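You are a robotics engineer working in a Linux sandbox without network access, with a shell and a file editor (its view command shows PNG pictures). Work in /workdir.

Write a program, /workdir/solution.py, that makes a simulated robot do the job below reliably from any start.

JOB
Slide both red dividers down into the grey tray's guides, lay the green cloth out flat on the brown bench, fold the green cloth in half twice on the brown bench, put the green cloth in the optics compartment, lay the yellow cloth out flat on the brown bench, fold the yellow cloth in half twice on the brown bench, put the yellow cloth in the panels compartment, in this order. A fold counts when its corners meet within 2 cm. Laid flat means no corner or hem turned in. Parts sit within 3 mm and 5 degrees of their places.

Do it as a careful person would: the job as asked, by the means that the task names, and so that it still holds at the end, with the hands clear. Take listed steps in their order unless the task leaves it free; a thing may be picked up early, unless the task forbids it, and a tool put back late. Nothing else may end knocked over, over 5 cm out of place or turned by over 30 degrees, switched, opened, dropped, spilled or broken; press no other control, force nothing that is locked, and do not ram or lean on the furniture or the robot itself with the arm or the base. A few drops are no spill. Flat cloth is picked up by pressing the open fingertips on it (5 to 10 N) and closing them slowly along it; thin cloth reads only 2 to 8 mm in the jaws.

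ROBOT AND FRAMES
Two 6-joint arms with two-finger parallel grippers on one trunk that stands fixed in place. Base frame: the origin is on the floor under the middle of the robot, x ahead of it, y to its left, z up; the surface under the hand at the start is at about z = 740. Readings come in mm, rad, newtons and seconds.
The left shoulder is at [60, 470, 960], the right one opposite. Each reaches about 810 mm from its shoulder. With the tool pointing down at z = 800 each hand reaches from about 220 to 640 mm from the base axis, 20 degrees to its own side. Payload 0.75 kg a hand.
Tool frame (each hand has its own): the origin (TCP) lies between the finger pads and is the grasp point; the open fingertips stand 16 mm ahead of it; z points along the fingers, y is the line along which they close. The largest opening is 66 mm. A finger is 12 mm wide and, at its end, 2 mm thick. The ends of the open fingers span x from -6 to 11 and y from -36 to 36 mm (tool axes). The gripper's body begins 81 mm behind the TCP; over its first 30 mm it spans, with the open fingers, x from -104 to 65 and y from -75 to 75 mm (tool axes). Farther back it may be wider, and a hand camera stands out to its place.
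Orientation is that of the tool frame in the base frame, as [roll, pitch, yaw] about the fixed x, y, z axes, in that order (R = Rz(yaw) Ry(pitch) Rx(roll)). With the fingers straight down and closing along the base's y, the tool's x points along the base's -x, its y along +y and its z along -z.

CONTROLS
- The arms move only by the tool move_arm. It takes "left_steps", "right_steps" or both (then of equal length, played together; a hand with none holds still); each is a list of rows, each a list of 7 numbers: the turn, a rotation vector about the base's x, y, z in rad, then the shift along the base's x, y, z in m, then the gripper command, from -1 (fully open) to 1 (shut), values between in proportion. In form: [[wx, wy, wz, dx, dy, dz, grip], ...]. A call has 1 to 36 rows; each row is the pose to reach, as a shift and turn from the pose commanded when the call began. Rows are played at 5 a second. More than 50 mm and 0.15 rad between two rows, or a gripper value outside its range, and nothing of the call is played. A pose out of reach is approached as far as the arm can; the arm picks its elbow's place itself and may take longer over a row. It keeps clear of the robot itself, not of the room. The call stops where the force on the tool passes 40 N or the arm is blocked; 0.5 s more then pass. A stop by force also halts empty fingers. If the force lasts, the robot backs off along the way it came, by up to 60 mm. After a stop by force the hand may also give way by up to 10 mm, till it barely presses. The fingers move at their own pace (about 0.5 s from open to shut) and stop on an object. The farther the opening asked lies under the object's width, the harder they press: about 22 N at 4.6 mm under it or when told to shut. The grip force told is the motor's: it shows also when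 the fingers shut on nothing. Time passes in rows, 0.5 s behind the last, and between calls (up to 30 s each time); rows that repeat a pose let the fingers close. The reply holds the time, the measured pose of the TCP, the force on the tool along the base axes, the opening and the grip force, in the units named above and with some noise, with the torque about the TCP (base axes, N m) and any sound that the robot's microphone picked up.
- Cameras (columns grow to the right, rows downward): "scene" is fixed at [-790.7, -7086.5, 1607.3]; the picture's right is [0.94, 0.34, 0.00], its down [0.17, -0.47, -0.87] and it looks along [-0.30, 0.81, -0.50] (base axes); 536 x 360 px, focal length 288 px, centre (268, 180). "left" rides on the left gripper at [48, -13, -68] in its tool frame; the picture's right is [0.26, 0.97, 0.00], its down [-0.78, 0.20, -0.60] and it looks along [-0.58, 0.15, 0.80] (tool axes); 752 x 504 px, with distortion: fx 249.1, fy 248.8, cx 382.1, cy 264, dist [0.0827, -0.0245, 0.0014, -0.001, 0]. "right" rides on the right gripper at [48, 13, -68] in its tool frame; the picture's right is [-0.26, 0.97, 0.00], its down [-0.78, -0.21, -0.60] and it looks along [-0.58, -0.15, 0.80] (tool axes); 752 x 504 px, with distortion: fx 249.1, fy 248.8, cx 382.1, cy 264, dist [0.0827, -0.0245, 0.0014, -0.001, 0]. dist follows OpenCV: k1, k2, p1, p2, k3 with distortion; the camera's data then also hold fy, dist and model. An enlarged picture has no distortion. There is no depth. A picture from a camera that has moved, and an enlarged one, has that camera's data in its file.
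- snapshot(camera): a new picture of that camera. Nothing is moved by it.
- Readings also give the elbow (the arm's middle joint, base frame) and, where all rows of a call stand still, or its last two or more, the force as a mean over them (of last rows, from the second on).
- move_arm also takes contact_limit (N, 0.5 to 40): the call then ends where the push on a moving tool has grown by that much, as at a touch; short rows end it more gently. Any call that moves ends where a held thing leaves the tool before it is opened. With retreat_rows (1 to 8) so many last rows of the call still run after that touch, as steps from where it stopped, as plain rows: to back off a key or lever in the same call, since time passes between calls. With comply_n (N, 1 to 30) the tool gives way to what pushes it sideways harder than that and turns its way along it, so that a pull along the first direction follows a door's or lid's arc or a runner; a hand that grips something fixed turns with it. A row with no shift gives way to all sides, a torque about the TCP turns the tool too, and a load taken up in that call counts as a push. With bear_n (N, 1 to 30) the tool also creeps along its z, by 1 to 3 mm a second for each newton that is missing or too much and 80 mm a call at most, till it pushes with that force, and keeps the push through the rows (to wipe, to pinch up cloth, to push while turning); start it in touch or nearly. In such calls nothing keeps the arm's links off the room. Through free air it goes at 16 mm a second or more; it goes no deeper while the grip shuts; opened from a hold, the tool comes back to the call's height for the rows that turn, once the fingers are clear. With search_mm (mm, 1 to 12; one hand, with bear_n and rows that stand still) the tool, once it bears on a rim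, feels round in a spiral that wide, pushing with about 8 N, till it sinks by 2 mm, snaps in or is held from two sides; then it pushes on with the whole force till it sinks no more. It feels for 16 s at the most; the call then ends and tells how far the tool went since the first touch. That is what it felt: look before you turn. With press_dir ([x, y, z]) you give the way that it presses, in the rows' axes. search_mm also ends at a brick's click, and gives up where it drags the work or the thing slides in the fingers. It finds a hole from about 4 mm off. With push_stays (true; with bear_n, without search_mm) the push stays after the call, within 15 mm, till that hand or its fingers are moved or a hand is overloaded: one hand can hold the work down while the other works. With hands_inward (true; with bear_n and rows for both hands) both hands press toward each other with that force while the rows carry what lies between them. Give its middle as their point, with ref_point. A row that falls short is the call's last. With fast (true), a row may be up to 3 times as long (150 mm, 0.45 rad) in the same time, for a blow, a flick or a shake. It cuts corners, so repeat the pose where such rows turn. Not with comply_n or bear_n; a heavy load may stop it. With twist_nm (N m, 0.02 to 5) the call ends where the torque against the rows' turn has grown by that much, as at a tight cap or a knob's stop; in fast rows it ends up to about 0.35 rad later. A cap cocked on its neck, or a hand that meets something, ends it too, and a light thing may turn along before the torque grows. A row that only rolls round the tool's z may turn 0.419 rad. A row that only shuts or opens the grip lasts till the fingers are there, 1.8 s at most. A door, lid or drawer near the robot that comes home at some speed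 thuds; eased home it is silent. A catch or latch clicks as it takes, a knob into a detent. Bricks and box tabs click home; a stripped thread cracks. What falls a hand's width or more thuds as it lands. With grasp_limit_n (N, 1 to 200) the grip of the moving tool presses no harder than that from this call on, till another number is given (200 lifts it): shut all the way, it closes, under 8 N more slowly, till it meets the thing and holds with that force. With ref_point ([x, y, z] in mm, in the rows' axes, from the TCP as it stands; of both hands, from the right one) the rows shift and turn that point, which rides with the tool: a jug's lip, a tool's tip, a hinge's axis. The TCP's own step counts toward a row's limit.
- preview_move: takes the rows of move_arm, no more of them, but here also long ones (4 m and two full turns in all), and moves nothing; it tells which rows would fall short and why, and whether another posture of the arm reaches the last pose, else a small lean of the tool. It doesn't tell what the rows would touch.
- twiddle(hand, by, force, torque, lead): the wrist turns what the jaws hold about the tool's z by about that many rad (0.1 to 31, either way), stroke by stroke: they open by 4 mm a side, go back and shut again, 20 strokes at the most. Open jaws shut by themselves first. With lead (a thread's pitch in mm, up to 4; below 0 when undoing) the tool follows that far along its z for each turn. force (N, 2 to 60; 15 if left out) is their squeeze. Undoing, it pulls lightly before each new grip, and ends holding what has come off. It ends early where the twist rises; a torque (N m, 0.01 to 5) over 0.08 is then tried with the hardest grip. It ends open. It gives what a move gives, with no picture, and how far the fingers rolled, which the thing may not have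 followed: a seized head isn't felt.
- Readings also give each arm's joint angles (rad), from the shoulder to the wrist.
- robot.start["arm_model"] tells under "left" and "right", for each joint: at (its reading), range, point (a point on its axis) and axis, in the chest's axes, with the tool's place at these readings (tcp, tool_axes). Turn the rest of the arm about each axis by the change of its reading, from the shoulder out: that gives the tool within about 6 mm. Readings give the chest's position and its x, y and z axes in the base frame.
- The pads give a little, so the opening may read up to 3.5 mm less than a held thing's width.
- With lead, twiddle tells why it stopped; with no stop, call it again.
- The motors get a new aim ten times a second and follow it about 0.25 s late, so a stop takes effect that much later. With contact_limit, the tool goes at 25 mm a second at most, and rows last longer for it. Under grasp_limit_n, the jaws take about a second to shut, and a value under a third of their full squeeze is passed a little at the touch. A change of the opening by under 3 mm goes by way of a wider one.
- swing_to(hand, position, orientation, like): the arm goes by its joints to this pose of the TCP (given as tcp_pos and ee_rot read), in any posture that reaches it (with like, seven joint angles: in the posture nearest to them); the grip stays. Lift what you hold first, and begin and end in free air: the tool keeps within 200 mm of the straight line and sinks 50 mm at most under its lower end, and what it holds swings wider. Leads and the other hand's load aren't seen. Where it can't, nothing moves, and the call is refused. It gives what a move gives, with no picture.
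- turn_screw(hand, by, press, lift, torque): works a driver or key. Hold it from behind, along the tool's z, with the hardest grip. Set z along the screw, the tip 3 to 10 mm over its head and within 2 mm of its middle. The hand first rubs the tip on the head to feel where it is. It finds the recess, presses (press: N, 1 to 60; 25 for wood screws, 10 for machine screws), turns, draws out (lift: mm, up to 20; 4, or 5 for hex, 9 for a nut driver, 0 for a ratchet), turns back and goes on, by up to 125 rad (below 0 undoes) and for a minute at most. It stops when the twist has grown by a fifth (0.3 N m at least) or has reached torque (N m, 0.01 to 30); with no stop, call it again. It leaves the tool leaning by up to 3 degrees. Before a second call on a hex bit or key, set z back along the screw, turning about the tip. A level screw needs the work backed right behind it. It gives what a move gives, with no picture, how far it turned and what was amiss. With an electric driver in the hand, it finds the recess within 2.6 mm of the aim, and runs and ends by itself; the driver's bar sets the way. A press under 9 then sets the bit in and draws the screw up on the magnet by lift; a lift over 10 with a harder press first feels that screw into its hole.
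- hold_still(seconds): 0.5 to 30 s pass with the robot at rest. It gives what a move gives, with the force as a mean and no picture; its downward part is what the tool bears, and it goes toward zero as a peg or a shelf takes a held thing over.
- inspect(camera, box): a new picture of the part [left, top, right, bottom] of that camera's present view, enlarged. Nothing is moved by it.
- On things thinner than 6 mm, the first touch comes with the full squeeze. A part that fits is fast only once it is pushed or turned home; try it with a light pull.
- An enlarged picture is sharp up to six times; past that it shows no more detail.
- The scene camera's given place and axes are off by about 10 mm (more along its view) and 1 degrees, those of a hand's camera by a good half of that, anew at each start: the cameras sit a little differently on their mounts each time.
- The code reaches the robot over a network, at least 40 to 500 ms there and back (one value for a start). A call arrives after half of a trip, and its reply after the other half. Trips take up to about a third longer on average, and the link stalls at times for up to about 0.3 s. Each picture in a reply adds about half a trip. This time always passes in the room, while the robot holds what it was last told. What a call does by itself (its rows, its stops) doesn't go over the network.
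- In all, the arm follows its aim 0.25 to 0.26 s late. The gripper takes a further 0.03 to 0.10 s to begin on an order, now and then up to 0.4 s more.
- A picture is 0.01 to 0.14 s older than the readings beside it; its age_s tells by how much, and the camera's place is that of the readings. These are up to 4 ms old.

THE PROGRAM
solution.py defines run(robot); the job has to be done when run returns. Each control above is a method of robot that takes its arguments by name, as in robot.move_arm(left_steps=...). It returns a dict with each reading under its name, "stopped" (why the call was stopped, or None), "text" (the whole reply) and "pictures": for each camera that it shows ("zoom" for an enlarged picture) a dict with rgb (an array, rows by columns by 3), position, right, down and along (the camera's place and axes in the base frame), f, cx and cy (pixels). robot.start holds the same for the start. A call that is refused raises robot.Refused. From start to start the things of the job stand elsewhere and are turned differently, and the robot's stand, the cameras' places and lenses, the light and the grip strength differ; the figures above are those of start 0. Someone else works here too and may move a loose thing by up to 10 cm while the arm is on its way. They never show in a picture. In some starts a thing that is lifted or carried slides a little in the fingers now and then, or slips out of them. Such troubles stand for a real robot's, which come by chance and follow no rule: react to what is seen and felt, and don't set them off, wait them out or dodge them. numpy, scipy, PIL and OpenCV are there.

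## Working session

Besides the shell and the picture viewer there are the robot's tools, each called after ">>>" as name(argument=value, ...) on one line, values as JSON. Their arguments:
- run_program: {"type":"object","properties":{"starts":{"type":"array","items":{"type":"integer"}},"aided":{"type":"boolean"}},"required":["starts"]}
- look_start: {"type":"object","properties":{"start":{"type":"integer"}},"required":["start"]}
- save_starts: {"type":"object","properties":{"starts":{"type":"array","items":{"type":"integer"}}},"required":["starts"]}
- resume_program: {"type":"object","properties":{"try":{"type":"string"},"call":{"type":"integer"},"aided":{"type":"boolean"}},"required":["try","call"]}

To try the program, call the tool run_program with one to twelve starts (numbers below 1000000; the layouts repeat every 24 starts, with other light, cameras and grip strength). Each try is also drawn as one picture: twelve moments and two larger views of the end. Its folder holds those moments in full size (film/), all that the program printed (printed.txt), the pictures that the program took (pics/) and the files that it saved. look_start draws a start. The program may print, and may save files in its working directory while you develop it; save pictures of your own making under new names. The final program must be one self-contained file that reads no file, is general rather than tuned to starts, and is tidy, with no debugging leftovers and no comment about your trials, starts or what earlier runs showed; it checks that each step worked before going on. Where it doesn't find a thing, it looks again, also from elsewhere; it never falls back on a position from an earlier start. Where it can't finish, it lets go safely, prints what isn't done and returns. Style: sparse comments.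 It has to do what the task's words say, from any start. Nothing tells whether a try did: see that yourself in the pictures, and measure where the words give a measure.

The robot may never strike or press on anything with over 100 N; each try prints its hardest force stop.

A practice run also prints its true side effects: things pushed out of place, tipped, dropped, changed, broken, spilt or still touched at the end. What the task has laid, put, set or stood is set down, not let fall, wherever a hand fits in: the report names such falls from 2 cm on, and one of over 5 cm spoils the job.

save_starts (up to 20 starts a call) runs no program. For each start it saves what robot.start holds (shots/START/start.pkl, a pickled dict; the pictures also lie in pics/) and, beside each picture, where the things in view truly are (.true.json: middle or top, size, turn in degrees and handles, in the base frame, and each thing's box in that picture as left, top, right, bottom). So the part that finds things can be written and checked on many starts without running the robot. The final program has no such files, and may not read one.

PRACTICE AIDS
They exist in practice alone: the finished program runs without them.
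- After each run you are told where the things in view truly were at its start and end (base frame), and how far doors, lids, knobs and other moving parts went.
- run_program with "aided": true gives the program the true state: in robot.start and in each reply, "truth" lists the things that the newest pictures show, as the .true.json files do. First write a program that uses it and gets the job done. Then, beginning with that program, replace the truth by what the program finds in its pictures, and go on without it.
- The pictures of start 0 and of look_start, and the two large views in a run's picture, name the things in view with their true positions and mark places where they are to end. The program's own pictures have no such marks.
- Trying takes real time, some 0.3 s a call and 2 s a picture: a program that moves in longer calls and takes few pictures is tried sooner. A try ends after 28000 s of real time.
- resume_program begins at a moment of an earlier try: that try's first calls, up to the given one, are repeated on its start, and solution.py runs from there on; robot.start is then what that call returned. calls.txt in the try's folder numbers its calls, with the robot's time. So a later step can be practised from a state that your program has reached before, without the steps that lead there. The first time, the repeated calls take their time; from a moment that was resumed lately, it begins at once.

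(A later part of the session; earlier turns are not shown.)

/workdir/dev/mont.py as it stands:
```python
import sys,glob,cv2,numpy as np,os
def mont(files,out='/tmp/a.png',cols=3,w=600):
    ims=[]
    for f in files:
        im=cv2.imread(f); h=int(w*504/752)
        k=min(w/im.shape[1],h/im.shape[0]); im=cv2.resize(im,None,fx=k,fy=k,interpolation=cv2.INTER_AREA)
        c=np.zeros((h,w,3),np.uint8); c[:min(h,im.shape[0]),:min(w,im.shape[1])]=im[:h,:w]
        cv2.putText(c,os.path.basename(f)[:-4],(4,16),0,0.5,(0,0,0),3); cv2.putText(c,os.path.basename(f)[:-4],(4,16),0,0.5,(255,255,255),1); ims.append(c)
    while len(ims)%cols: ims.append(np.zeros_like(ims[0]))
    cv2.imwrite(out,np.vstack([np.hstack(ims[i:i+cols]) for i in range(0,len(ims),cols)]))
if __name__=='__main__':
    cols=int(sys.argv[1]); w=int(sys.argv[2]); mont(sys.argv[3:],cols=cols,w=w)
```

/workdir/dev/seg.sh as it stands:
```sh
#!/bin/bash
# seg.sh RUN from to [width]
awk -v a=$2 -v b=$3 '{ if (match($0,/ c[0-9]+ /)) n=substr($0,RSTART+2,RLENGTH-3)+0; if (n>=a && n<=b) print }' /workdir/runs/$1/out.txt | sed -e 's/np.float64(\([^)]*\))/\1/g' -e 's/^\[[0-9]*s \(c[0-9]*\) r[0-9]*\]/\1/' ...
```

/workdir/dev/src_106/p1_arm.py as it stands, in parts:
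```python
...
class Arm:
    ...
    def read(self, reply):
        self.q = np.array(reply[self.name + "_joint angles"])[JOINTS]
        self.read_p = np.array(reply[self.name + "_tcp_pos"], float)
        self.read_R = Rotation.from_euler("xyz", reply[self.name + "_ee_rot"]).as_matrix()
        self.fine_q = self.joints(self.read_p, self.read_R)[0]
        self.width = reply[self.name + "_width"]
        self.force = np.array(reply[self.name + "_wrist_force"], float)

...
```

```bash
cd /workdir; dev/seg.sh 106_start53 326 346 190; dev/seg.sh 106_start62 658 679 190; dev/seg.sh 106_start57 473 496 190; dev/seg.sh 106_start59 1038 1062 190
```

```text
c326 look green area 0.514 sure 1.00 sides [130. 268. 130. 266.] gaps [0.6 3.9 7.5 4.8] [[444,257],[315,257],[316,-11],[446,-9]]
c326    truth [[318,256,1],[315,254,1],[325,-11,1],[315,-5,1]] 0.53 14.0
c326 RES folded? 1 [-1,6,-1,4] [1,4,8,5] worst 10 -5.96 recess [2,11] L[-3,-2,0] R[10,-6,0]
c326 RES F1
c328 motion [0.28 0.39] 0.07 0.31 55
c331 closed [([-1.5,-6.1,4.0],4.3)]
c332 took [('l',1.7,0,0.2)]
c333 took l[370,26,13]w1.7 [[317,257,1],[314,255,1],[336,12,16],[321,6,1]] 0.49 21.0
c335 drawn l[370,-87,113]w1.7 [[364,171,4],[336,124,1],[330,-82,100],[278,-65,-22]] 0.49 122.0
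c336 motion [  -4.28 -107.45] 4.16 9.34 209
c336 FAIL the lower half has moved < second_fold
c345 look green area 0.599 sure 0.89 sides [120. 251. 186. 290.] gaps [ 1.6  3.5  4.8 22.4] [[474,125],[361,168],[267,-65],[426,-161]]
c345    truth [[365,167,4],[337,118,1],[355,-146,7],[274,-71,-17]] 0.58 24.0
c345 RES undone 2 max 313 pairs [ 57. 113.] open 0.58 top 24.0
c345 no way 1.1 [([366.0,154.0],32.0,1.0),([279.0,-62.0],32.0,1.0)]
c345 pair 0.93 [([425.0,-124.0],32.0,1.0),([467.0,112.0],32.0,1.0)]
c658 look green area 0.511 sure 1.00 sides [132. 263. 132. 267.] gaps [11.8  4.   3.   3.3] [[450,253],[318,254],[318,-9],[449,-14]]
c658    truth [[320,253,11],[316,-1,10],[319,-11,10],[320,252,1]] 0.49 23.0
c658 RES folded? 1 [1,1,1,5] [12,4,3,3] worst 2 -4.52 recess [1,9] L[0,1,10] R[3,-10,0]
c658 RES F1
c660 motion [-1.66 -0.61] -0.01 0.87 65
c664 closed [([-3.9,-6.9,3.6],1.3)]
c665 took [('l',1.3,0,0.2)]
c666 took l[369,26,10]w1.3 [[318,246,13],[330,19,32],[339,10,20],[319,248,1]] 0.44 32.0
c668 drawn l[369,-88,115]w1.3 [[292,116,11],[329,-74,121],[267,-81,7],[332,169,2]] 0.49 125.0
c669 motion [  2.89 -97.3 ] -12.43 4.75 263
c669 FAIL the lower half has moved < second_fold
c678 look green area 0.572 sure 0.83 sides [127. 259. 169. 285.] gaps [ 2.6 18.1  3.7 15.7] [[439,137],[317,171],[260,-82],[415,-147]]
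c678    truth [[292,112,12],[324,-132,14],[265,-82,7],[333,167,2]] 0.55 19.0
c678 RES folded? 1 [-4,-3,38,23] [3,18,4,16] worst 13 38.02 recess [2,2] L[-41,-55,10] R[59,-50,7]
c678 RES undone 2 max 299 pairs [69. 78.] open 0.55 top 19.0
c678 pair 0.25 [([300.0,-61.0],44,0.5),([353.0,132.0],44,0.42)]
c473 look green area 0.515 sure 1.00 sides [132. 266. 133. 264.] gaps [12.9  4.9  5.8  2. ] [[431,249],[299,249],[302,-17],[435,-15]]
c473    truth [[305,-14,6],[301,-8,5],[305,252,1],[306,247,12]] 0.49 17.0
c473 RES folded? 1 [1,4,2,2] [13,5,6,2] worst 2 -3.57 recess [5,0] L[1,-5,11] R[4,-6,1]
c473 RES F1
c475 motion [-0.07 -1.51] -0.1 0.37 55
c479 closed [([-4.6,-3.9,2.9],7.7)]
c480 took [('l',1.6,-179,0.13)]
c481 took l[357,16,13]w1.6 [[312,4,12],[307,3,5],[305,252,1],[306,247,12]] 0.47 21.0
c483 drawn l[358,-97,111]w1.6 [[311,-90,96],[252,-70,-5],[352,168,1],[315,109,12]] 0.48 120.0
c484 motion [  12.93 -102.73] -5.17 2.81 83
c485 TEXT left hand out of reach,approached as far as the arm can: row 13 (row 13: joint 6 at its end (1 is at the shoulder); short by 6.0 mm and 0.017 rad)
c486 TEXT left hand out of reach,approached as far as the arm can: row 1 (row 1: joint 6 at its end (1 is at the shoulder); short by 32.0 mm and 0.017 rad)
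c487 turned l[359,61,99]w1.6 [[324,82,82],[258,-23,4],[353,165,1],[316,106,12]] 0.37 104.0
c488 TEXT left hand out of reach,approached as far as the arm can: row 1 (row 1: joint 6 at its end (1 is at the shoulder); short by 6.0 mm and 0.052 rad)
c489 TEXT left hand out of reach,approached as far as the arm can: row 1 (row 1: joint 6 at its end (1 is at the shoulder); short by 5.0 mm and 0.035 rad)
c495 look green area 0.356 sure 0.91 sides [123. 234. 163. 137.] gaps [11.5  2.6  4.4  0.9] [[464,114],[350,162],[261,-55],[419,-15]]
c495    truth [[326,105,3],[257,-32,7],[353,165,1],[316,106,12]] 0.36 38.0
c495 RES undone 2 max 219 pairs [13. 66.] open 0.36 top 38.0
c495 pair 0.38 [([365.0,124.0],44,0.43),([295.0,-34.0],44,0.8)]
c1038 look yellow area 0.505 sure 1.00 sides [128. 266. 129. 262.] gaps [0.3 3.7 3.9 2.1] [[404,236],[276,235],[275,-31],[404,-27]]
c1038    truth [[277,-31,1],[278,-23,2],[281,237,9],[277,234,1]] 0.49 9.0
c1038 RES folded? 1 [-3,4,-2,0] [0,4,4,2] worst 14 -6.8 recess [5,8] L[4,3,8] R[1,8,1]
c1038 RES F1
c1040 motion [ 0.26 -0.76] -0.08 0.32 55
c1045 closed [([-0.8,-2.3,8.9],1.6)]
c1046 took [('l',1.6,0,0.13)]
c1047 took l[327,2,14]w1.6 [[280,-25,1],[288,-14,15],[281,238,9],[277,234,1]] 0.47 24.0
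c1049 drawn l[328,-112,113]w1.6 [[217,-117,-6],[283,-122,114],[278,101,7],[295,131,1]] 0.48 119.0
c1050 motion [  11.86 -118.22] -14.57 2.82 246
c1053 turned l[336,97,15]w1.6 [[207,-11,-21],[297,106,28],[278,100,7],[295,130,1]] 0.34 28.0
c1061 look yellow area 0.346 sure 0.86 sides [110. 230. 209. 131.] gaps [ 6.8  0.2 47.7  3.8] [[417,96],[310,124],[177,-63],[384,-31]]
c1061    truth [[206,-10,-21],[300,112,16],[278,100,7],[295,130,1]] 0.34 27.0
c1061 RES undone 2 max 167 pairs [24. 27.] open 0.34 top 27.0
```

```bash
cd /workdir; grep -A1 "look green" runs/106_start66/out.txt | grep -v '^--' | sed -e 's/np.float64(\([^)]*\))/\1/g' -e 's/^\[\([0-9]*s c[0-9]*\) r[0-9]*\]/\1/' -e 's/, /,/g' | paste - - | sed -e 's/look green area//' -e 's/sure [0-9.]* //' | awk '{s=$0; sub(/\] \[\[.*truth/,"] T",s); print s}' | cut -c1-170
```

```text
165s c83  0.244 sides [128. 172. 111. 113.] gaps [ 5.1 19.6  5.7 10.2] T [[353,361,1],[316,300,24],[329,363,38],[398,452,1]] 0.27 46.0
208s c97  0.275 sides [111. 158. 123. 173.] gaps [16.1 12.3 17.1 12.5] T [[395,135,1],[439,127,32],[403,171,35],[379,25,1]] 0.28 41.0
252s c111  0.263 sides [123. 155. 120. 174.] gaps [ 5.5 34.4  3.2 19.5] T [[393,132,1],[431,118,35],[402,167,35],[382,20,2]] 0.27 41.0
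292s c127  0.592 sides [224. 226. 143. 231.] gaps [21.4 20.6 13.5  2.3] T [[248,107,16],[402,8,1],[427,46,20],[417,233,44]] 0.58 44.0
358s c160  0.423 sides [190. 259. 212. 129.] gaps [18.5  4.6 25.2  8.5] T [[378,13,14],[519,-191,1],[381,-5,2],[476,75,1]] 0.4 38.0
398s c178  0.329 sides [172. 290. 112. 118.] gaps [ 7.1 11.9  1.1 14.9] T [[458,126,14],[493,-93,1],[448,116,5],[326,113,8]] 0.32 31.0
444s c202  0.335 sides [168. 311.  90. 194.] gaps [30.3 11.5 22.  16.5] T [[461,27,1],[487,-118,16],[584,41,18],[488,185,1]] 0.34 31.0
488s c223  0.296 sides [137. 245. 131. 126.] gaps [ 6.6  0.7 14.9 20.8] T [[464,-135,25],[374,-144,1],[519,-98,1],[471,73,1]] 0.28 43.0
529s c237  0.345 sides [122. 246. 150. 196.] gaps [22.   6.9  5.  49. ] T [[460,5,1],[383,-183,1],[416,35,25],[362,67,1]] 0.35 37.0
586s c266  0.456 sides [ 75. 194. 340. 211.] gaps [12.8  8.8 21.3  2.8] T [[324,316,1],[251,106,12],[323,317,1],[510,218,23]] 0.45 39.0
642s c287  0.464 sides [243. 265. 373.  42.] gaps [23.4 11.2 18.9 61.9] T [[370,4,1],[522,-186,25],[419,-9,3],[529,98,2]] 0.43 46.0
688s c305  0.620 sides [196. 189. 221. 217.] gaps [4.4 7.8 2.8 5.4] T [[461,110,26],[501,-91,1],[322,8,1],[316,139,7]] 0.61 26.0
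732s c329  0.608 sides [172. 221. 232. 193.] gaps [7.1 3.4 2.4 8.1] T [[481,9,2],[287,-102,18],[332,91,1],[431,139,1]] 0.6 29.0
774s c350  0.565 sides [131. 241. 207. 219.] gaps [1.5 8.9 9.5 8.3] T [[344,-60,1],[498,-71,17],[539,106,7],[425,165,19]] 0.54 32.0
828s c373  0.727 sides [192. 247. 230. 238.] gaps [24.2  7.7 19.3 16.2] T [[453,-111,7],[300,-75,6],[329,156,1],[445,105,18]] 0.7 32.0
863s c394  0.989 sides [261. 264. 262. 254.] gaps [ 3.3  5.2 19.6  2.7] T [[516,-156,6],[282,-108,9],[283,128,1],[542,103,3]] 0.97 21.0
882s c402  1.005 sides [261. 262. 264. 259.] gaps [ 2.8  4.7 12.4  3.6] T [[500,-171,4],[259,-127,7],[268,114,1],[526,91,5]] 0.98 12.0
919s c424  0.990 sides [244. 261. 269. 268.] gaps [ 5.3  6.3  1.3 19.1] T [[285,-122,7],[530,-79,10],[521,164,1],[289,122,12]] 0.96 12.0
953s c443  0.990 sides [261. 253. 259. 269.] gaps [ 5.2 12.1  3.9 20.7] T [[285,-126,11],[525,-85,10],[523,160,1],[279,115,11]] 0.96 15.0
984s c456  0.989 sides [262. 255. 256. 268.] gaps [ 6.1  9.4  2.1 18.1] T [[285,-125,11],[526,-86,1],[523,160,1],[269,122,17]] 0.97 17.0
1016s c469  0.985 sides [263. 255. 256. 266.] gaps [ 6.2  9.4  1.9 18.6] T [[285,-125,11],[525,-84,1],[522,160,1],[269,122,17]] 0.96 17.0
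1059s c490  1.004 sides [266. 265. 258. 261.] gaps [ 1.8 15.2  1.8 17. ] T [[314,-192,1],[286,56,4],[524,117,6],[561,-123,1]] 0.98 11.0
1100s c510  0.961 sides [245. 259. 262. 263.] gaps [17.6  4.1 18.5  3.2] T [[527,-134,1],[283,-102,3],[275,126,11],[508,126,1]] 0.95 15.0
1144s c533  0.975 sides [246. 263. 264. 262.] gaps [ 3.7 11.7 10.6 17.8] T [[290,-110,15],[286,131,4],[519,167,7],[536,-75,1]] 0.96 15.0
1187s c554  1.019 sides [266. 264. 267. 261.] gaps [ 1.8 19.8  4.3 15.9] T [[293,-151,1],[540,-112,6],[546,126,6],[298,100,21]] 0.98 21.0
1206s c564  1.034 sides [266. 265. 268. 264.] gaps [ 1.5 12.3  2.6 15.5] T [[295,-153,1],[545,-117,2],[545,127,5],[291,105,17]] 1.0 17.0
1237s c577  1.026 sides [264. 266. 268. 261.] gaps [ 1.8  9.1  3.9 15.2] T [[295,-153,1],[544,-116,2],[545,127,5],[289,107,15]] 1.0 15.0
1269s c590  1.022 sides [264. 267. 267. 260.] gaps [ 2.2  9.8  5.5 15.3] T [[295,-152,1],[543,-114,1],[545,127,5],[291,108,16]] 1.0 16.0
1302s c606  1.009 sides [259. 268. 262. 262.] gaps [ 5.7  4.5 16.9  9.3] T [[525,-131,1],[290,-103,5],[287,144,1],[550,121,1]] 0.99 11.0
1332s c619  1.013 sides [258. 265. 265. 264.] gaps [ 4.9  3.9 15.6  4. ] T [[531,-137,1],[285,-104,6],[282,139,1],[546,119,1]] 1.0 8.0
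1350s c629  1.027 sides [262. 265. 264. 267.] gaps [ 4.4  3.4 15.2  3.7] T [[531,-140,1],[284,-106,4],[284,140,1],[549,123,1]] 1.0 11.0
1368s c637  1.020 sides [260. 266. 264. 265.] gaps [ 3.8  3.3 14.7  3. ] T [[528,-142,1],[281,-111,6],[279,135,1],[543,118,1]] 1.0 7.0
1414s c656  1.010 sides [260. 266. 261. 264.] gaps [17.2  4.8  4.8  1.7] T [[515,-127,1],[527,118,1],[292,174,1],[255,-87,8]] 0.99 10.0
1431s c664  1.008 sides [260. 267. 262. 261.] gaps [14.1  4.8  4.9  1. ] T [[515,-127,1],[528,118,1],[292,174,1],[255,-87,8]] 0.99 8.0
1449s c672  1.008 sides [260. 268. 262. 260.] gaps [14.6  6.   3.7  1.3] T [[515,-127,1],[528,117,1],[292,174,1],[255,-87,8]] 0.99 8.0
1492s c692  1.007 sides [263. 266. 263. 259.] gaps [ 6.2  5.1 16.5  8.6] T [[550,-129,1],[316,-121,6],[285,123,1],[550,129,1]] 0.98 14.0
1523s c705  1.019 sides [260. 267. 266. 263.] gaps [ 5.4  4.9 15.8  6.3] T [[554,-133,1],[307,-127,7],[280,116,1],[544,123,1]] 0.99 10.0
1541s c713  1.020 sides [261. 265. 266. 263.] gaps [ 5.4  5.  14.8  6.7] T [[548,-140,1],[300,-134,6],[273,109,1],[538,118,1]] 0.99 10.0
1584s c733  1.017 sides [266. 263. 264. 261.] gaps [ 0.7  5.  17.4  3.3] T [[264,131,6],[287,-116,1],[531,-123,4],[528,135,7]] 0.99 11.0
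1602s c741  1.014 sides [266. 262. 263. 261.] gaps [ 1.   5.8 14.8  4.1] T [[264,131,6],[288,-115,1],[531,-123,3],[528,135,7]] 0.99 8.0
1621s c749  1.012 sides [266. 261. 263. 261.] gaps [ 0.3  5.4 16.5  3.9] T [[264,131,6],[289,-114,1],[531,-123,3],[528,135,7]] 0.99 8.0
1654s c765  0.993 sides [266. 269. 252. 256.] gaps [ 1.2  5.2  6.8 18.5] T [[544,124,6],[534,-112,9],[311,-159,4],[284,101,1]] 0.95 15.0
1672s c775  1.023 sides [266. 266. 262. 263.] gaps [ 1.1  3.3  5.4 19.3] T [[547,123,5],[543,-122,4],[305,-156,4],[285,104,1]] 0.99 13.0
1690s c783  1.027 sides [266. 268. 264. 261.] gaps [ 1.3  3.7  6.4 10.2] T [[550,120,5],[546,-128,8],[306,-158,4],[287,104,1]] 0.99 13.0
1722s c799  1.004 sides [251. 266. 266. 266.] gaps [ 7.5  3.6 15.6  3.2] T [[293,155,9],[287,-95,0],[533,-133,1],[532,116,12]] 0.98 12.0
1740s c809  1.029 sides [263. 265. 265. 266.] gaps [ 8.6  2.2 15.2  1.6] T [[286,153,9],[283,-98,0],[530,-130,1],[537,125,12]] 1.0 12.0
1771s c822  1.022 sides [262. 266. 263. 264.] gaps [ 2.5  3.3 14.9  2.4] T [[286,153,9],[286,-97,1],[530,-130,1],[544,131,12]] 1.0 12.0
1789s c830  1.022 sides [263. 265. 263. 265.] gaps [ 2.6  4.  14.   2.4] T [[286,153,9],[285,-97,1],[530,-130,1],[544,131,12]] 0.99 12.0
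1827s c847  0.518 sides [132. 268. 131. 265.] gaps [1.4 2.7 3.2 1.9] T [[272,238,13],[289,-10,2],[270,-29,3],[268,240,1]] 0.51 13.0
1886s c872  0.523 sides [214. 273. 174. 159.] gaps [ 0.3 20.7 23.2 46.5] T [[484,138,2],[497,-104,10],[494,-135,28],[312,31,1]] 0.49 38.0
1940s c898  0.851 sides [211. 264. 241. 258.] gaps [25.   3.6 17.4  2.3] T [[337,192,10],[302,-54,1],[495,-112,4],[494,138,10]] 0.83 26.0
1974s c918  1.002 sides [260. 260. 261. 264.] gaps [ 6.2  5.4 11.9  1.1] T [[289,130,16],[289,-112,1],[533,-148,4],[534,115,15]] 0.96 16.0
1992s c926  1.005 sides [260. 260. 262. 265.] gaps [ 6.7  4.3 10.7  1. ] T [[289,129,16],[287,-113,1],[533,-148,4],[534,115,15]] 0.97 16.0
2033s c945  0.509 sides [130. 265. 133. 264.] gaps [9.8 3.5 2.2 2.7] T [[270,236,14],[290,-9,1],[273,-31,1],[268,236,1]] 0.5 23.0
2093s c971  0.455 sides [188. 246. 168. 154.] gaps [ 0.9 14.7  3.1 52.7] T [[482,138,17],[497,-99,15],[485,-133,16],[334,35,1]] 0.44 29.0
2132s c989  0.579 sides [229. 248. 121. 234.] gaps [24.1 11.2 18.8 13.8] T [[303,73,3],[467,-114,0],[487,-109,10],[464,120,15]] 0.55 31.0
2175s c1011  0.601 sides [203. 232. 131. 267.] gaps [21.9  1.9  0.7 10.3] T [[510,161,21],[452,-69,2],[392,-150,1],[341,70,1]] 0.58 23.0
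2212s c1033  0.972 sides [253. 255. 259. 264.] gaps [ 3.4  6.6  0.3 15.4] T [[526,161,1],[524,-91,7],[286,-128,8],[280,124,1]] 0.95 14.0
2230s c1043  1.009 sides [260. 260. 263. 266.] gaps [ 2.4  4.8  0.2 13.5] T [[536,154,1],[533,-100,5],[287,-131,4],[278,126,1]] 0.99 11.0
2247s c1051  1.003 sides [262. 261. 260. 263.] gaps [ 3.1  4.7  1.2 10.6] T [[536,153,1],[531,-98,8],[288,-131,4],[278,126,1]] 0.99 11.0
2265s c1061  1.017 sides [262. 262. 263. 266.] gaps [ 1.7  4.5  0.4 12.9] T [[540,148,1],[536,-106,5],[290,-133,3],[280,126,1]] 0.99 11.0
2282s c1069  1.014 sides [263. 263. 262. 263.] gaps [ 2.6  4.6  0.6 12.4] T [[540,148,1],[534,-103,7],[290,-134,3],[280,126,1]] 0.99 11.0
2317s c1087  1.015 sides [258. 265. 264. 264.] gaps [ 7.5  3.4 15.7  0.7] T [[284,154,10],[287,-98,0],[534,-125,4],[530,124,11]] 1.0 12.0
2348s c1100  1.009 sides [259. 265. 262. 263.] gaps [ 4.9  3.9 15.9  0.7] T [[284,153,10],[290,-98,1],[534,-125,4],[538,130,11]] 0.99 12.0
2365s c1109  1.028 sides [263. 265. 264. 266.] gaps [ 3.9  3.6 15.4  0.3] T [[281,151,10],[286,-102,1],[534,-125,4],[539,133,11]] 1.0 11.0
2382s c1117  1.023 sides [263. 264. 262. 266.] gaps [ 3.5  3.4 15.1  0.5] T [[281,151,11],[287,-100,0],[534,-125,4],[539,134,11]] 1.0 11.0
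2439s c1145  0.979 sides [259. 264. 266. 242.] gaps [4.8 3.4 5.  3.7] T [[304,174,1],[545,120,6],[534,-118,1],[272,-90,1]] 0.95 20.0
2471s c1161  0.879 sides [264. 242. 257. 219.] gaps [ 7.6  4.8 16.4  3.9] T [[299,158,1],[542,102,6],[528,-107,1],[288,-86,1]] 0.86 19.0
```

```bash
cd /workdir; cat dev/sheets.py; ls runs/106_start59/pics | grep zoom.png | sort -n | tr '\n' ' ' | tail -c 600; grep -c . runs/106_start59/calls.txt; dev/seg.sh 106_start59 890 910 200
```

```text
import sys,glob,cv2,numpy as np,re
# sheets.py cols size run[:from:to] ...
cols,size=int(sys.argv[1]),int(sys.argv[2]); tiles=[]
for a in sys.argv[3:]:
    r,*k=a.split(':'); fs=sorted(glob.glob(f'/workdir/runs/{r}/d_*sheet.jpg'))[slice(*[int(x) if x else None for x in k]) if k else slice(None)]
    log=open(f'/workdir/runs/{r}/out.txt').read().splitlines()
    for f in fs:
        n=int(re.search(r'd_(\d+)',f).group(1)); im=cv2.resize(cv2.imread(f),(size,size),interpolation=cv2.INTER_AREA)
        i=next((i for i,l in enumerate(log) if f' c{n} ' in l and 'look' in l),None); tag=''
        if i is not None:
            m=re.search(r'area (\S+)',log[i]); tag=m.group(1)[1:4] if m else ''
            for l in log[i+1:]:
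                if '] look' in l: break
                if '] pair' in l: tag+=' '+'/'.join(x for x in re.findall(r'\], ([\d]+)[.\d]*,',l))
                if '] hang' in l: tag+=' D'
                if 'FAIL' in l: tag+=' X'
        for c,w in (((0,0,0),3),((255,255,255),1)): cv2.putText(im,f'{n} {tag}',(2,12),0,0.42,c,w,cv2.LINE_AA)
        tiles.append(im)
    while len(tiles)%cols: tiles.append(np.zeros((size,size,3),np.uint8))
cv2.imwrite('/tmp/a.png',np.vstack([np.hstack(tiles[i:i+cols]) for i in range(0,len(tiles),cols)]))
om.png 803_zoom.png 822_zoom.png 823_zoom.png 839_zoom.png 840_zoom.png 860_zoom.png 861_zoom.png 881_zoom.png 882_zoom.png 902_zoom.png 903_zoom.png 912_zoom.png 913_zoom.png 931_zoom.png 932_zoom.png 944_zoom.png 952_zoom.png 953_zoom.png 972_zoom.png 974_zoom.png 975_zoom.png 989_zoom.png 990_zoom.png 1007_zoom.png 1008_zoom.png 1025_zoom.png 1026_zoom.png 1045_zoom.png 1046_zoom.png 1064_zoom.png 1065_zoom.png 1083_zoom.png 1084_zoom.png 1103_zoom.png 1104_zoom.png 1116_zoom.png 1123_zoom.png 1124_zoom.png 1140_zoom.png 1141_zoom.png 1165_zoom.png 1166_zoom.png 1184_zoom.png 1185_zoom.png 1139
c890 look green area 0.250 sure 1.00 sides [129. 129. 134. 130.] gaps [14.8  7.   2.5  1. ] [[420,104],[291,98],[293,-31],[426,-26]]
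c890    truth [[290,96,15],[295,90,2],[292,91,4],[295,98,13]] 0.26 27.0
c890 RES folded? 2 [-2,-2,3,-1] [15,7,3,1] worst 8 -4.24 recess [1] [[0,0,2],[-3,1,4],[0,8,13],[-5,6,15]] planar 8
c890 RES F2 max 15 pairs [4. 6.] open 0.26 top 27.0
c894 tray [ 479.63 -509.02  757.  ] 0.53 [142  53  36  26  36  27 142  50] 1.0 0.29 [([476.0,-510.0,757.0],-90.0)]
c896 motion [-1.64  2.55] -0.76 0.76 62
c900 closed [([-2.2,1.5,4.4],2.0)]
c901 took [('r',1.8,107,0.3)]
c902 took r[413,-16,14]w1.8 [[286,70,13],[293,79,1],[289,79,4],[290,76,14]] 0.24 27.0
c905 laid r[423,-563,17]w1.8 [[281,-481,40],[289,-469,6],[290,-467,8],[282,-475,35]] 0.28 40.0
c909 look green area 0.286 sure 0.98 sides [155. 139. 133. 143.] gaps [30.2 12.7  1.3  1.5] [[413,-423],[267,-474],[313,-605],[439,-564]]
c909    truth [[282,-481,40],[289,-469,6],[290,-467,8],[283,-475,35]] 0.28 40.0
c909 RES stow max 37 pairs [3. 8.] open 0.28 top 40.0 [-11,-9]
c909 RES stowed? True 1.14 [30,13,1,1] 5 [[0,0,6],[1,2,8],[-6,-6,35],[-7,-12,40]] planar 16
```

```bash
cd /workdir; cat > /tmp/f2.py <<'E'
import re,glob,ast,numpy as np
def tr(l):
    m=re.search(r'(\[\[-?\d+, -?\d+, -?\d+\](, \[-?\d+, -?\d+, -?\d+\]){3}\])',l); return np.array(ast.literal_eval(m.group(1))) if m else None
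for r in sorted(glob.glob('runs/106_*')):
    L=open(r+'/out.txt').read().splitlines()
    for i,l in enumerate(L):
        if l.endswith('RES F1'):
            t0=tr(L[i-2]); seq={}
            for m in L[i+1:i+22]:
                for k in ('took l','drawn','turned','truth'):
                    if k in m and k not in seq: seq[k]=m
                if 'closed' in m and 'closed' not in seq: seq['closed']=m
                if 'truth' in m: break
            if 'drawn' not in seq or t0 is None: continue
            o=np.argsort(t0[:,1]); a,b=o[:2]   # right pair
            # top layer = higher z sum with its left partner
            par={k:[j for j in o[2:] if (j-k)%2==1][0] for k in (a,b)}
            if t0[a,2]+t0[par[a],2]>t0[b,2]+t0[par[b],2]: a,b=b,a
            s=f"{r[-2:]} {re.search(r'c\d+',l).group(0):6}"+re.search(r'w[\d.]+',seq['took l']).group(0)+' z'+re.search(r', (-?[\d.]+)\],',seq['closed']).group(1)
            s+=' F1'+str((t0[b]-t0[a]).tolist())
            for k in ('took l','drawn','turned','truth'):
                t=tr(seq[k]) if k in seq else None
                if t is not None: s+=f" {k[:2]}{(t[b]-t[a]).tolist()}"
            if t is not None: s+=f"  L4{(t[a]-t[par[a]]).tolist()} L3{(t[b]-t[par[a]]).tolist()}"
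            t=tr(seq['drawn']); h=np.array(ast.literal_eval(re.search(r'l(\[.*?\])w',seq['drawn']).group(1)))
            s+=f" hang{(t[a]-h).tolist()}"
            print(s.replace(', ',','))
E
python /tmp/f2.py; P=runs/106_start59/pics; python dev/mont.py 3 520 $P/972_zoom.png runs/106_start60/pics/$(ls runs/106_start60/pics | grep zoom.png | sort -n | tail -4 | head -1) runs/106_start60/pics/$(ls runs/106_start60/pics | grep zoom.png | sort -n | tail -3 | head -1) runs/106_start60/pics/$(ls runs/106_start60/pics | grep zoom.png | sort -n | tail -1) runs/106_start60/d_*hang.png
```

```text
49 c348  w2.0 z5.7 F1[4,4,3] to[6,8,9] dr[7,15,12] tu[10,9,8] tr[4,13,1]  L4[-3,-11,7] L3[1,2,8] hang[-48,-5,0]
49 c491  w2.2 z5.3 F1[-3,11,9] to[-8,14,11] dr[-3,9,1] tu[-7,10,-14] tr[-11,-1,-6]  L4[-2,6,6] L3[-13,5,0] hang[-38,8,11]
53 c326  w1.7 z4.0 F1[-10,6,0] to[-15,-6,-15] dr[-52,17,-122] tr[-81,75,-24]  L4[18,-264,6] L3[-63,-189,-18] hang[-40,5,-13]
53 c418  w2.4 z3.5 F1[3,7,1] to[1,7,-3] dr[4,0,-3] tu[2,-2,-5] tr[3,-3,-2]  L4[-3,-5,9] L3[0,-8,7] hang[-48,-1,-6]
53 c858  w2.4 z4.2 F1[-4,-1,1] to[-4,-1,2] dr[-4,3,4] tu[-5,11,8] tr[-4,10,1]  L4[-3,-13,0] L3[-7,-3,1] hang[-48,2,-8]
53 c1072 w1.7 z5.1 F1[-15,6,-2] to[-13,-9,-5] dr[-14,-2,1] tu[-14,2,9] tr[-8,5,0]  L4[0,-18,4] L3[-8,-13,4] hang[-37,2,-6]
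57 c473  w1.6 z2.9 F1[4,-6,1] to[5,1,7] dr[59,-20,101] tu[66,105,78] tr[69,137,-4]  L4[-96,-197,6] L3[-27,-60,2] hang[-106,27,-116]
57 c653  w2.0 z4.5 F1[4,6,1] to[2,10,6] dr[9,5,13] tu[7,7,7] tr[7,10,1]  L4[2,-2,9] L3[9,8,10] hang[-49,-7,-4]
59 c345  w2.0 z9.9 F1[2,0,10] to[-8,19,18] dr[-5,34,12] tu[5,33,-4] tr[-2,21,-23]  L4[5,-16,23] L3[3,5,0] hang[-37,-19,-11]
59 c564  w2.2 z6.2 F1[1,0,15] to[-2,24,37] dr[2,41,15] tu[1,38,-13] tr[3,17,-22]  L4[3,-11,23] L3[6,6,1] hang[-38,-18,-7]
59 c870  w2.2 z3.8 F1[6,4,2] to[2,11,-4] dr[2,12,3] tu[2,17,-5] tr[5,2,-2]  L4[-5,6,13] L3[0,8,11] hang[-48,-16,0]
59 c1038 w1.6 z8.9 F1[1,8,1] to[8,11,14] dr[66,-5,120] tu[90,117,49] tr[94,122,37]  L4[-89,-140,-22] L3[5,-18,15] hang[-111,-5,-119]
60 c205  w2.5 z4.3 F1[5,7,1] to[6,6,-6] dr[6,3,-7] tu[6,-1,-6] tr[6,1,-3]  L4[0,-1,12] L3[6,0,9] hang[-51,-6,5]
60 c415  w2.1 z2.7 F1[-2,7,0] to[-2,3,0] dr[-1,0,-3] tu[13,-7,-10] tr[13,-11,-1]  L4[-1,-10,11] L3[12,-21,10] hang[-48,-5,0]
62 c535  w1.8 z4.4 F1[-2,-8,3] to[-5,-1,4] dr[-4,-1,9] tu[-2,5,5] tr[6,19,-1]  L4[-2,-23,2] L3[4,-4,1] hang[-46,1,-10]
62 c658  w1.3 z3.6 F1[-3,10,0] to[-9,9,12] dr[62,7,114] tr[59,-50,7]  L4[-68,-249,5] L3[-9,-299,12] hang[-102,7,-108]
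62 c892  w2.0 z4.7 F1[3,3,15] to[0,21,2] dr[3,23,-2] tu[1,13,-14] tr[-1,10,-15]  L4[3,-15,17] L3[2,-5,2] hang[-46,-10,-10]
62 c1058 w2.0 z5.0 F1[2,2,5] to[-2,24,11] dr[10,13,0] tu[23,12,1] tr[17,14,-2]  L4[2,-11,2] L3[19,3,0] hang[-46,-6,-8]
63 c232  w2.1 z4.1 F1[-2,5,4] to[-1,-1,16] dr[-2,5,10] tu[-8,11,-8] tr[-4,6,-3]  L4[1,-4,10] L3[-3,2,7] hang[-47,-6,-6]
63 c506  w2.1 z7.6 F1[0,5,1] to[-5,6,9] dr[-3,10,0] tr[1,6,-20]  L4[-3,-175,25] L3[-2,-169,5] hang[-47,-11,0]
63 c721  w2.0 z3.6 F1[-1,7,9] to[3,6,15] dr[2,24,11] tu[10,22,-29] tr[-2,11,-7]  L4[1,-4,12] L3[-1,7,5] hang[-45,-9,-6]
65 c242  w1.9 z6.8 F1[4,2,1] to[3,-1,23] dr[0,8,27] tu[2,25,26] tr[-15,41,2]  L4[12,-27,6] L3[-3,14,8] hang[-42,-8,-16]
65 c509  w2.4 z1.4 F1[2,0,4] to[-7,3,19] dr[-12,19,15] tu[-7,18,-15] tr[-2,9,-1]  L4[8,-7,8] L3[6,2,7] hang[-34,-24,-9]
65 c706  w1.9 z3.6 F1[0,3,5] to[-4,3,16] dr[0,4,8] tu[-10,9,-7] tr[-8,6,-9]  L4[6,-2,15] L3[-2,4,6] hang[-44,-16,-1]
67 c212  w2.0 z2.4 F1[4,-1,0] to[8,0,-1] dr[7,-1,12] tu[-1,5,13] tr[7,14,1]  L4[3,-16,3] L3[10,-2,4] hang[-45,-2,0]
67 c444  w2.3 z3.0 F1[0,3,10] to[11,18,4] dr[14,17,-3] tu[35,-7,-9] tr[30,3,-12]  L4[-22,-12,16] L3[8,-9,4] hang[-43,9,13]
67 c620  w1.7 z1.4 F1[-6,1,1] to[-7,8,13] dr[-9,13,9] tu[-8,11,-12] tr[-4,5,-9]  L4[3,0,14] L3[-1,5,5] hang[-38,-17,10]
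67 c849  w2.0 z6.3 F1[0,4,-1] to[1,0,1] dr[1,8,5] tu[0,7,-3] tr[0,3,0]  L4[1,-7,8] L3[1,-4,8] hang[-47,-5,-3]
68 c216  w2.0 z6.0 F1[-2,10,10] to[-20,19,33] dr[-6,30,2] tu[-15,23,-30] tr[-10,4,-17]  L4[4,1,18] L3[-6,5,1] hang[-46,-15,-5]
68 c443  w2.0 z9.6 F1[0,5,7] to[-8,5,19] dr[-4,23,10] tu[-8,7,-3] tr[-7,7,-2]  L4[3,-4,3] L3[-4,3,1] hang[-45,-16,-5]
```

View /tmp/a.png

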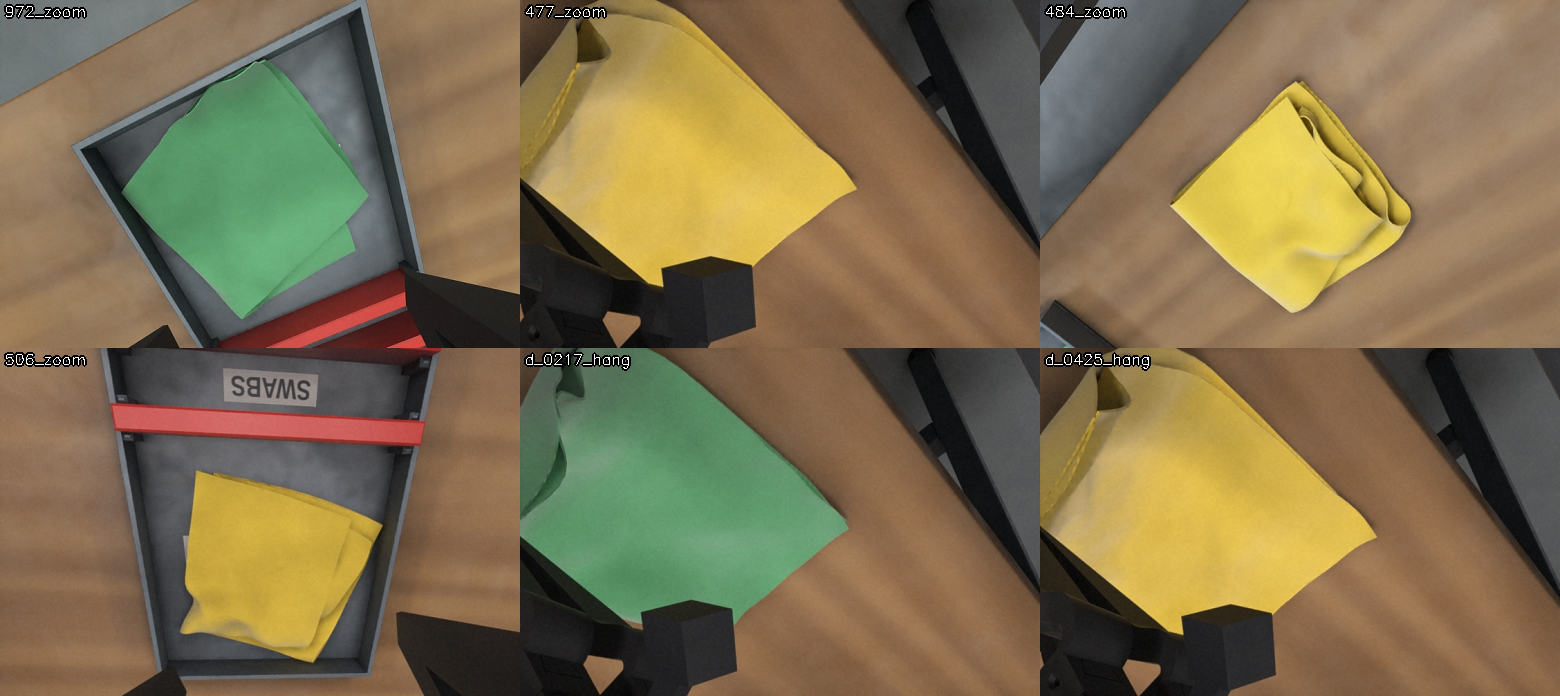

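```bash
cd /workdir; sed -n 1,110p src/p2_view.py
```

```text
# Silhouette edges of the finger on the tool's +y side, with the jaws shut.
FINGER_EDGES = np.array([[[17.2, 22.2, -30], [8.1, 1.9, 16]],
                         [[8.1, 0, 16], [-1.8, 0, 16]],
                         [[-1.8, 0, 16], [-22.2, 5.7, -40]]])
FINGER_PARTS = [np.array([[8.1, 0, 16], [8.1, 2, 16], [-1.8, 0, 16], [17.2, 22.2, -30], [17, 5, -30],
                          [-22.2, 5.7, -40], [-20, 25, -40]]),
                np.array([[15, 5, -22], [16, 20, -24], [21, 6, -33], [21, 28, -33], [26, 7, -44], [26, 36, -44],
                          [26, 7, -56], [26, 38, -56], [-22.2, 5.7, -40], [-34, 8, -70], [-30, 40, -70]], float)]


def sample(image, pixels):
    x = np.clip(np.rint(pixels[..., 0]), 0, image.shape[1] - 1).astype(int)
    y = np.clip(np.rint(pixels[..., 1]), 0, image.shape[0] - 1).astype(int)
    return image[y, x]


def disc(radius):
    return cv2.getStructuringElement(cv2.MORPH_ELLIPSE, (2 * int(radius) + 1,) * 2)


def grown(mask, radius):
    return cv2.dilate(mask.astype(np.uint8), disc(radius)) > 0


def shrunk(mask, radius):
    return cv2.erode(mask.astype(np.uint8), disc(radius)) > 0


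def opened(mask, radius):
    return grown(shrunk(mask, radius), radius)


def blobs(mask, least=1):
    """The connected parts of a mask, the largest first."""
    count, labels, stats, _ = cv2.connectedComponentsWithStats(mask.astype(np.uint8))
    order = sorted(range(1, count), key=lambda i: -stats[i, cv2.CC_STAT_AREA])
    return [labels == i for i in order[:12] if stats[i, cv2.CC_STAT_AREA] >= least]


def contours(mask, mode=cv2.RETR_LIST):
    return [c[:, 0].astype(float) for c in cv2.findContours(mask.astype(np.uint8), mode, cv2.CHAIN_APPROX_NONE)[0]]


def edge_points(mask, strength, stride):
    """Sub-pixel points on the straighter parts of a mask's outline, and their outward normals."""
    points, normals = [np.zeros((0, 2))], [np.zeros((0, 2))]
    for contour in contours(mask):
        if len(contour) >= 30:
            tangent = np.roll(contour, -4, 0) - np.roll(contour, 4, 0)
            keep = (norm(tangent) > 6.5) & (contour > 5).all(1) & (contour < np.array(mask.shape[::-1]) - 6).all(1)
            points.append(contour[keep][::stride])
            normals.append(across(unit(tangent))[keep][::stride])
    points, normals = np.vstack(points), np.vstack(normals)
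    offsets = np.arange(-4, 4.1, 0.5)
    probes = points[:, None] + normals[:, None] * offsets[:, None]
    drop = np.maximum(-np.diff(map_coordinates(strength, [probes[..., 1], probes[..., 0]], order=1)), 0)
    drop = np.maximum(drop - 0.4 * drop.max(1, keepdims=True), 0) + 1e-9
    return points + normals * (drop @ (offsets[:-1] + 0.25) / drop.sum(1))[:, None], normals


def finger_segments(width):
    near = FINGER_EDGES + [0, width / 2, 0]
    return np.concatenate([near, (near * [1, -1, 1])[:, ::-1]])


class Edges:
    """Edge points as rays in the camera's frame, each with the normal of its edge."""

    def __init__(self, rays, normals):
        self.rays, self.normals = rays, normals

    def misses(self, segments, p, R):
        a, b = (segments[:, 0] - p) @ R, (segments[:, 1] - p) @ R
        planes = unit(np.cross(a, b))
        beside = (self.rays @ np.cross(planes, a).T > 0) & (self.rays @ np.cross(b, planes).T > 0)
        return np.where(beside & (self.normals @ planes.T > 0.85), np.abs(self.rays @ planes.T), np.inf)

    def match(self, segments, p, R, tolerance):
        """The rays that lie near one of the projected segments, and which one each does."""
        misses = self.misses(segments, p, R)
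        near = misses.min(1) < tolerance
        return self.rays[near], misses.argmin(1)[near]

    def without(self, segments, p, R, tolerance):
        far = self.misses(segments, p, R).min(1) >= tolerance
        return Edges(self.rays[far], self.normals[far])


def edge_misses(rays, which, segments, p, R):
    return (rays * (unit(np.cross(segments[:, 0] - p, segments[:, 1] - p)) @ R)[which]).sum(1)


def evened(which, most=10):
    """Weights that keep a long edge from counting for more than a few points."""
    return np.minimum(1, most / np.bincount(which, minlength=1)[which])


def fit_box(box, sights, spread, tolerances, hollow=False):
    """Fits a box to (edges, p, R) sights; spread is that of its shifts and turns in its own axes.

    With hollow, the edges are those of the background, and face into the box.
    """
    def placed(x):
        return box.moved(box.R @ x[:3], box.R @ x[3:])

    x, matches = np.zeros(6), []
    for tolerance in tolerances:
        now, matches = placed(x), []
        for edges, p, R in sights:
            outline = now.outline(p)[:, ::-1 if hollow else 1]
```

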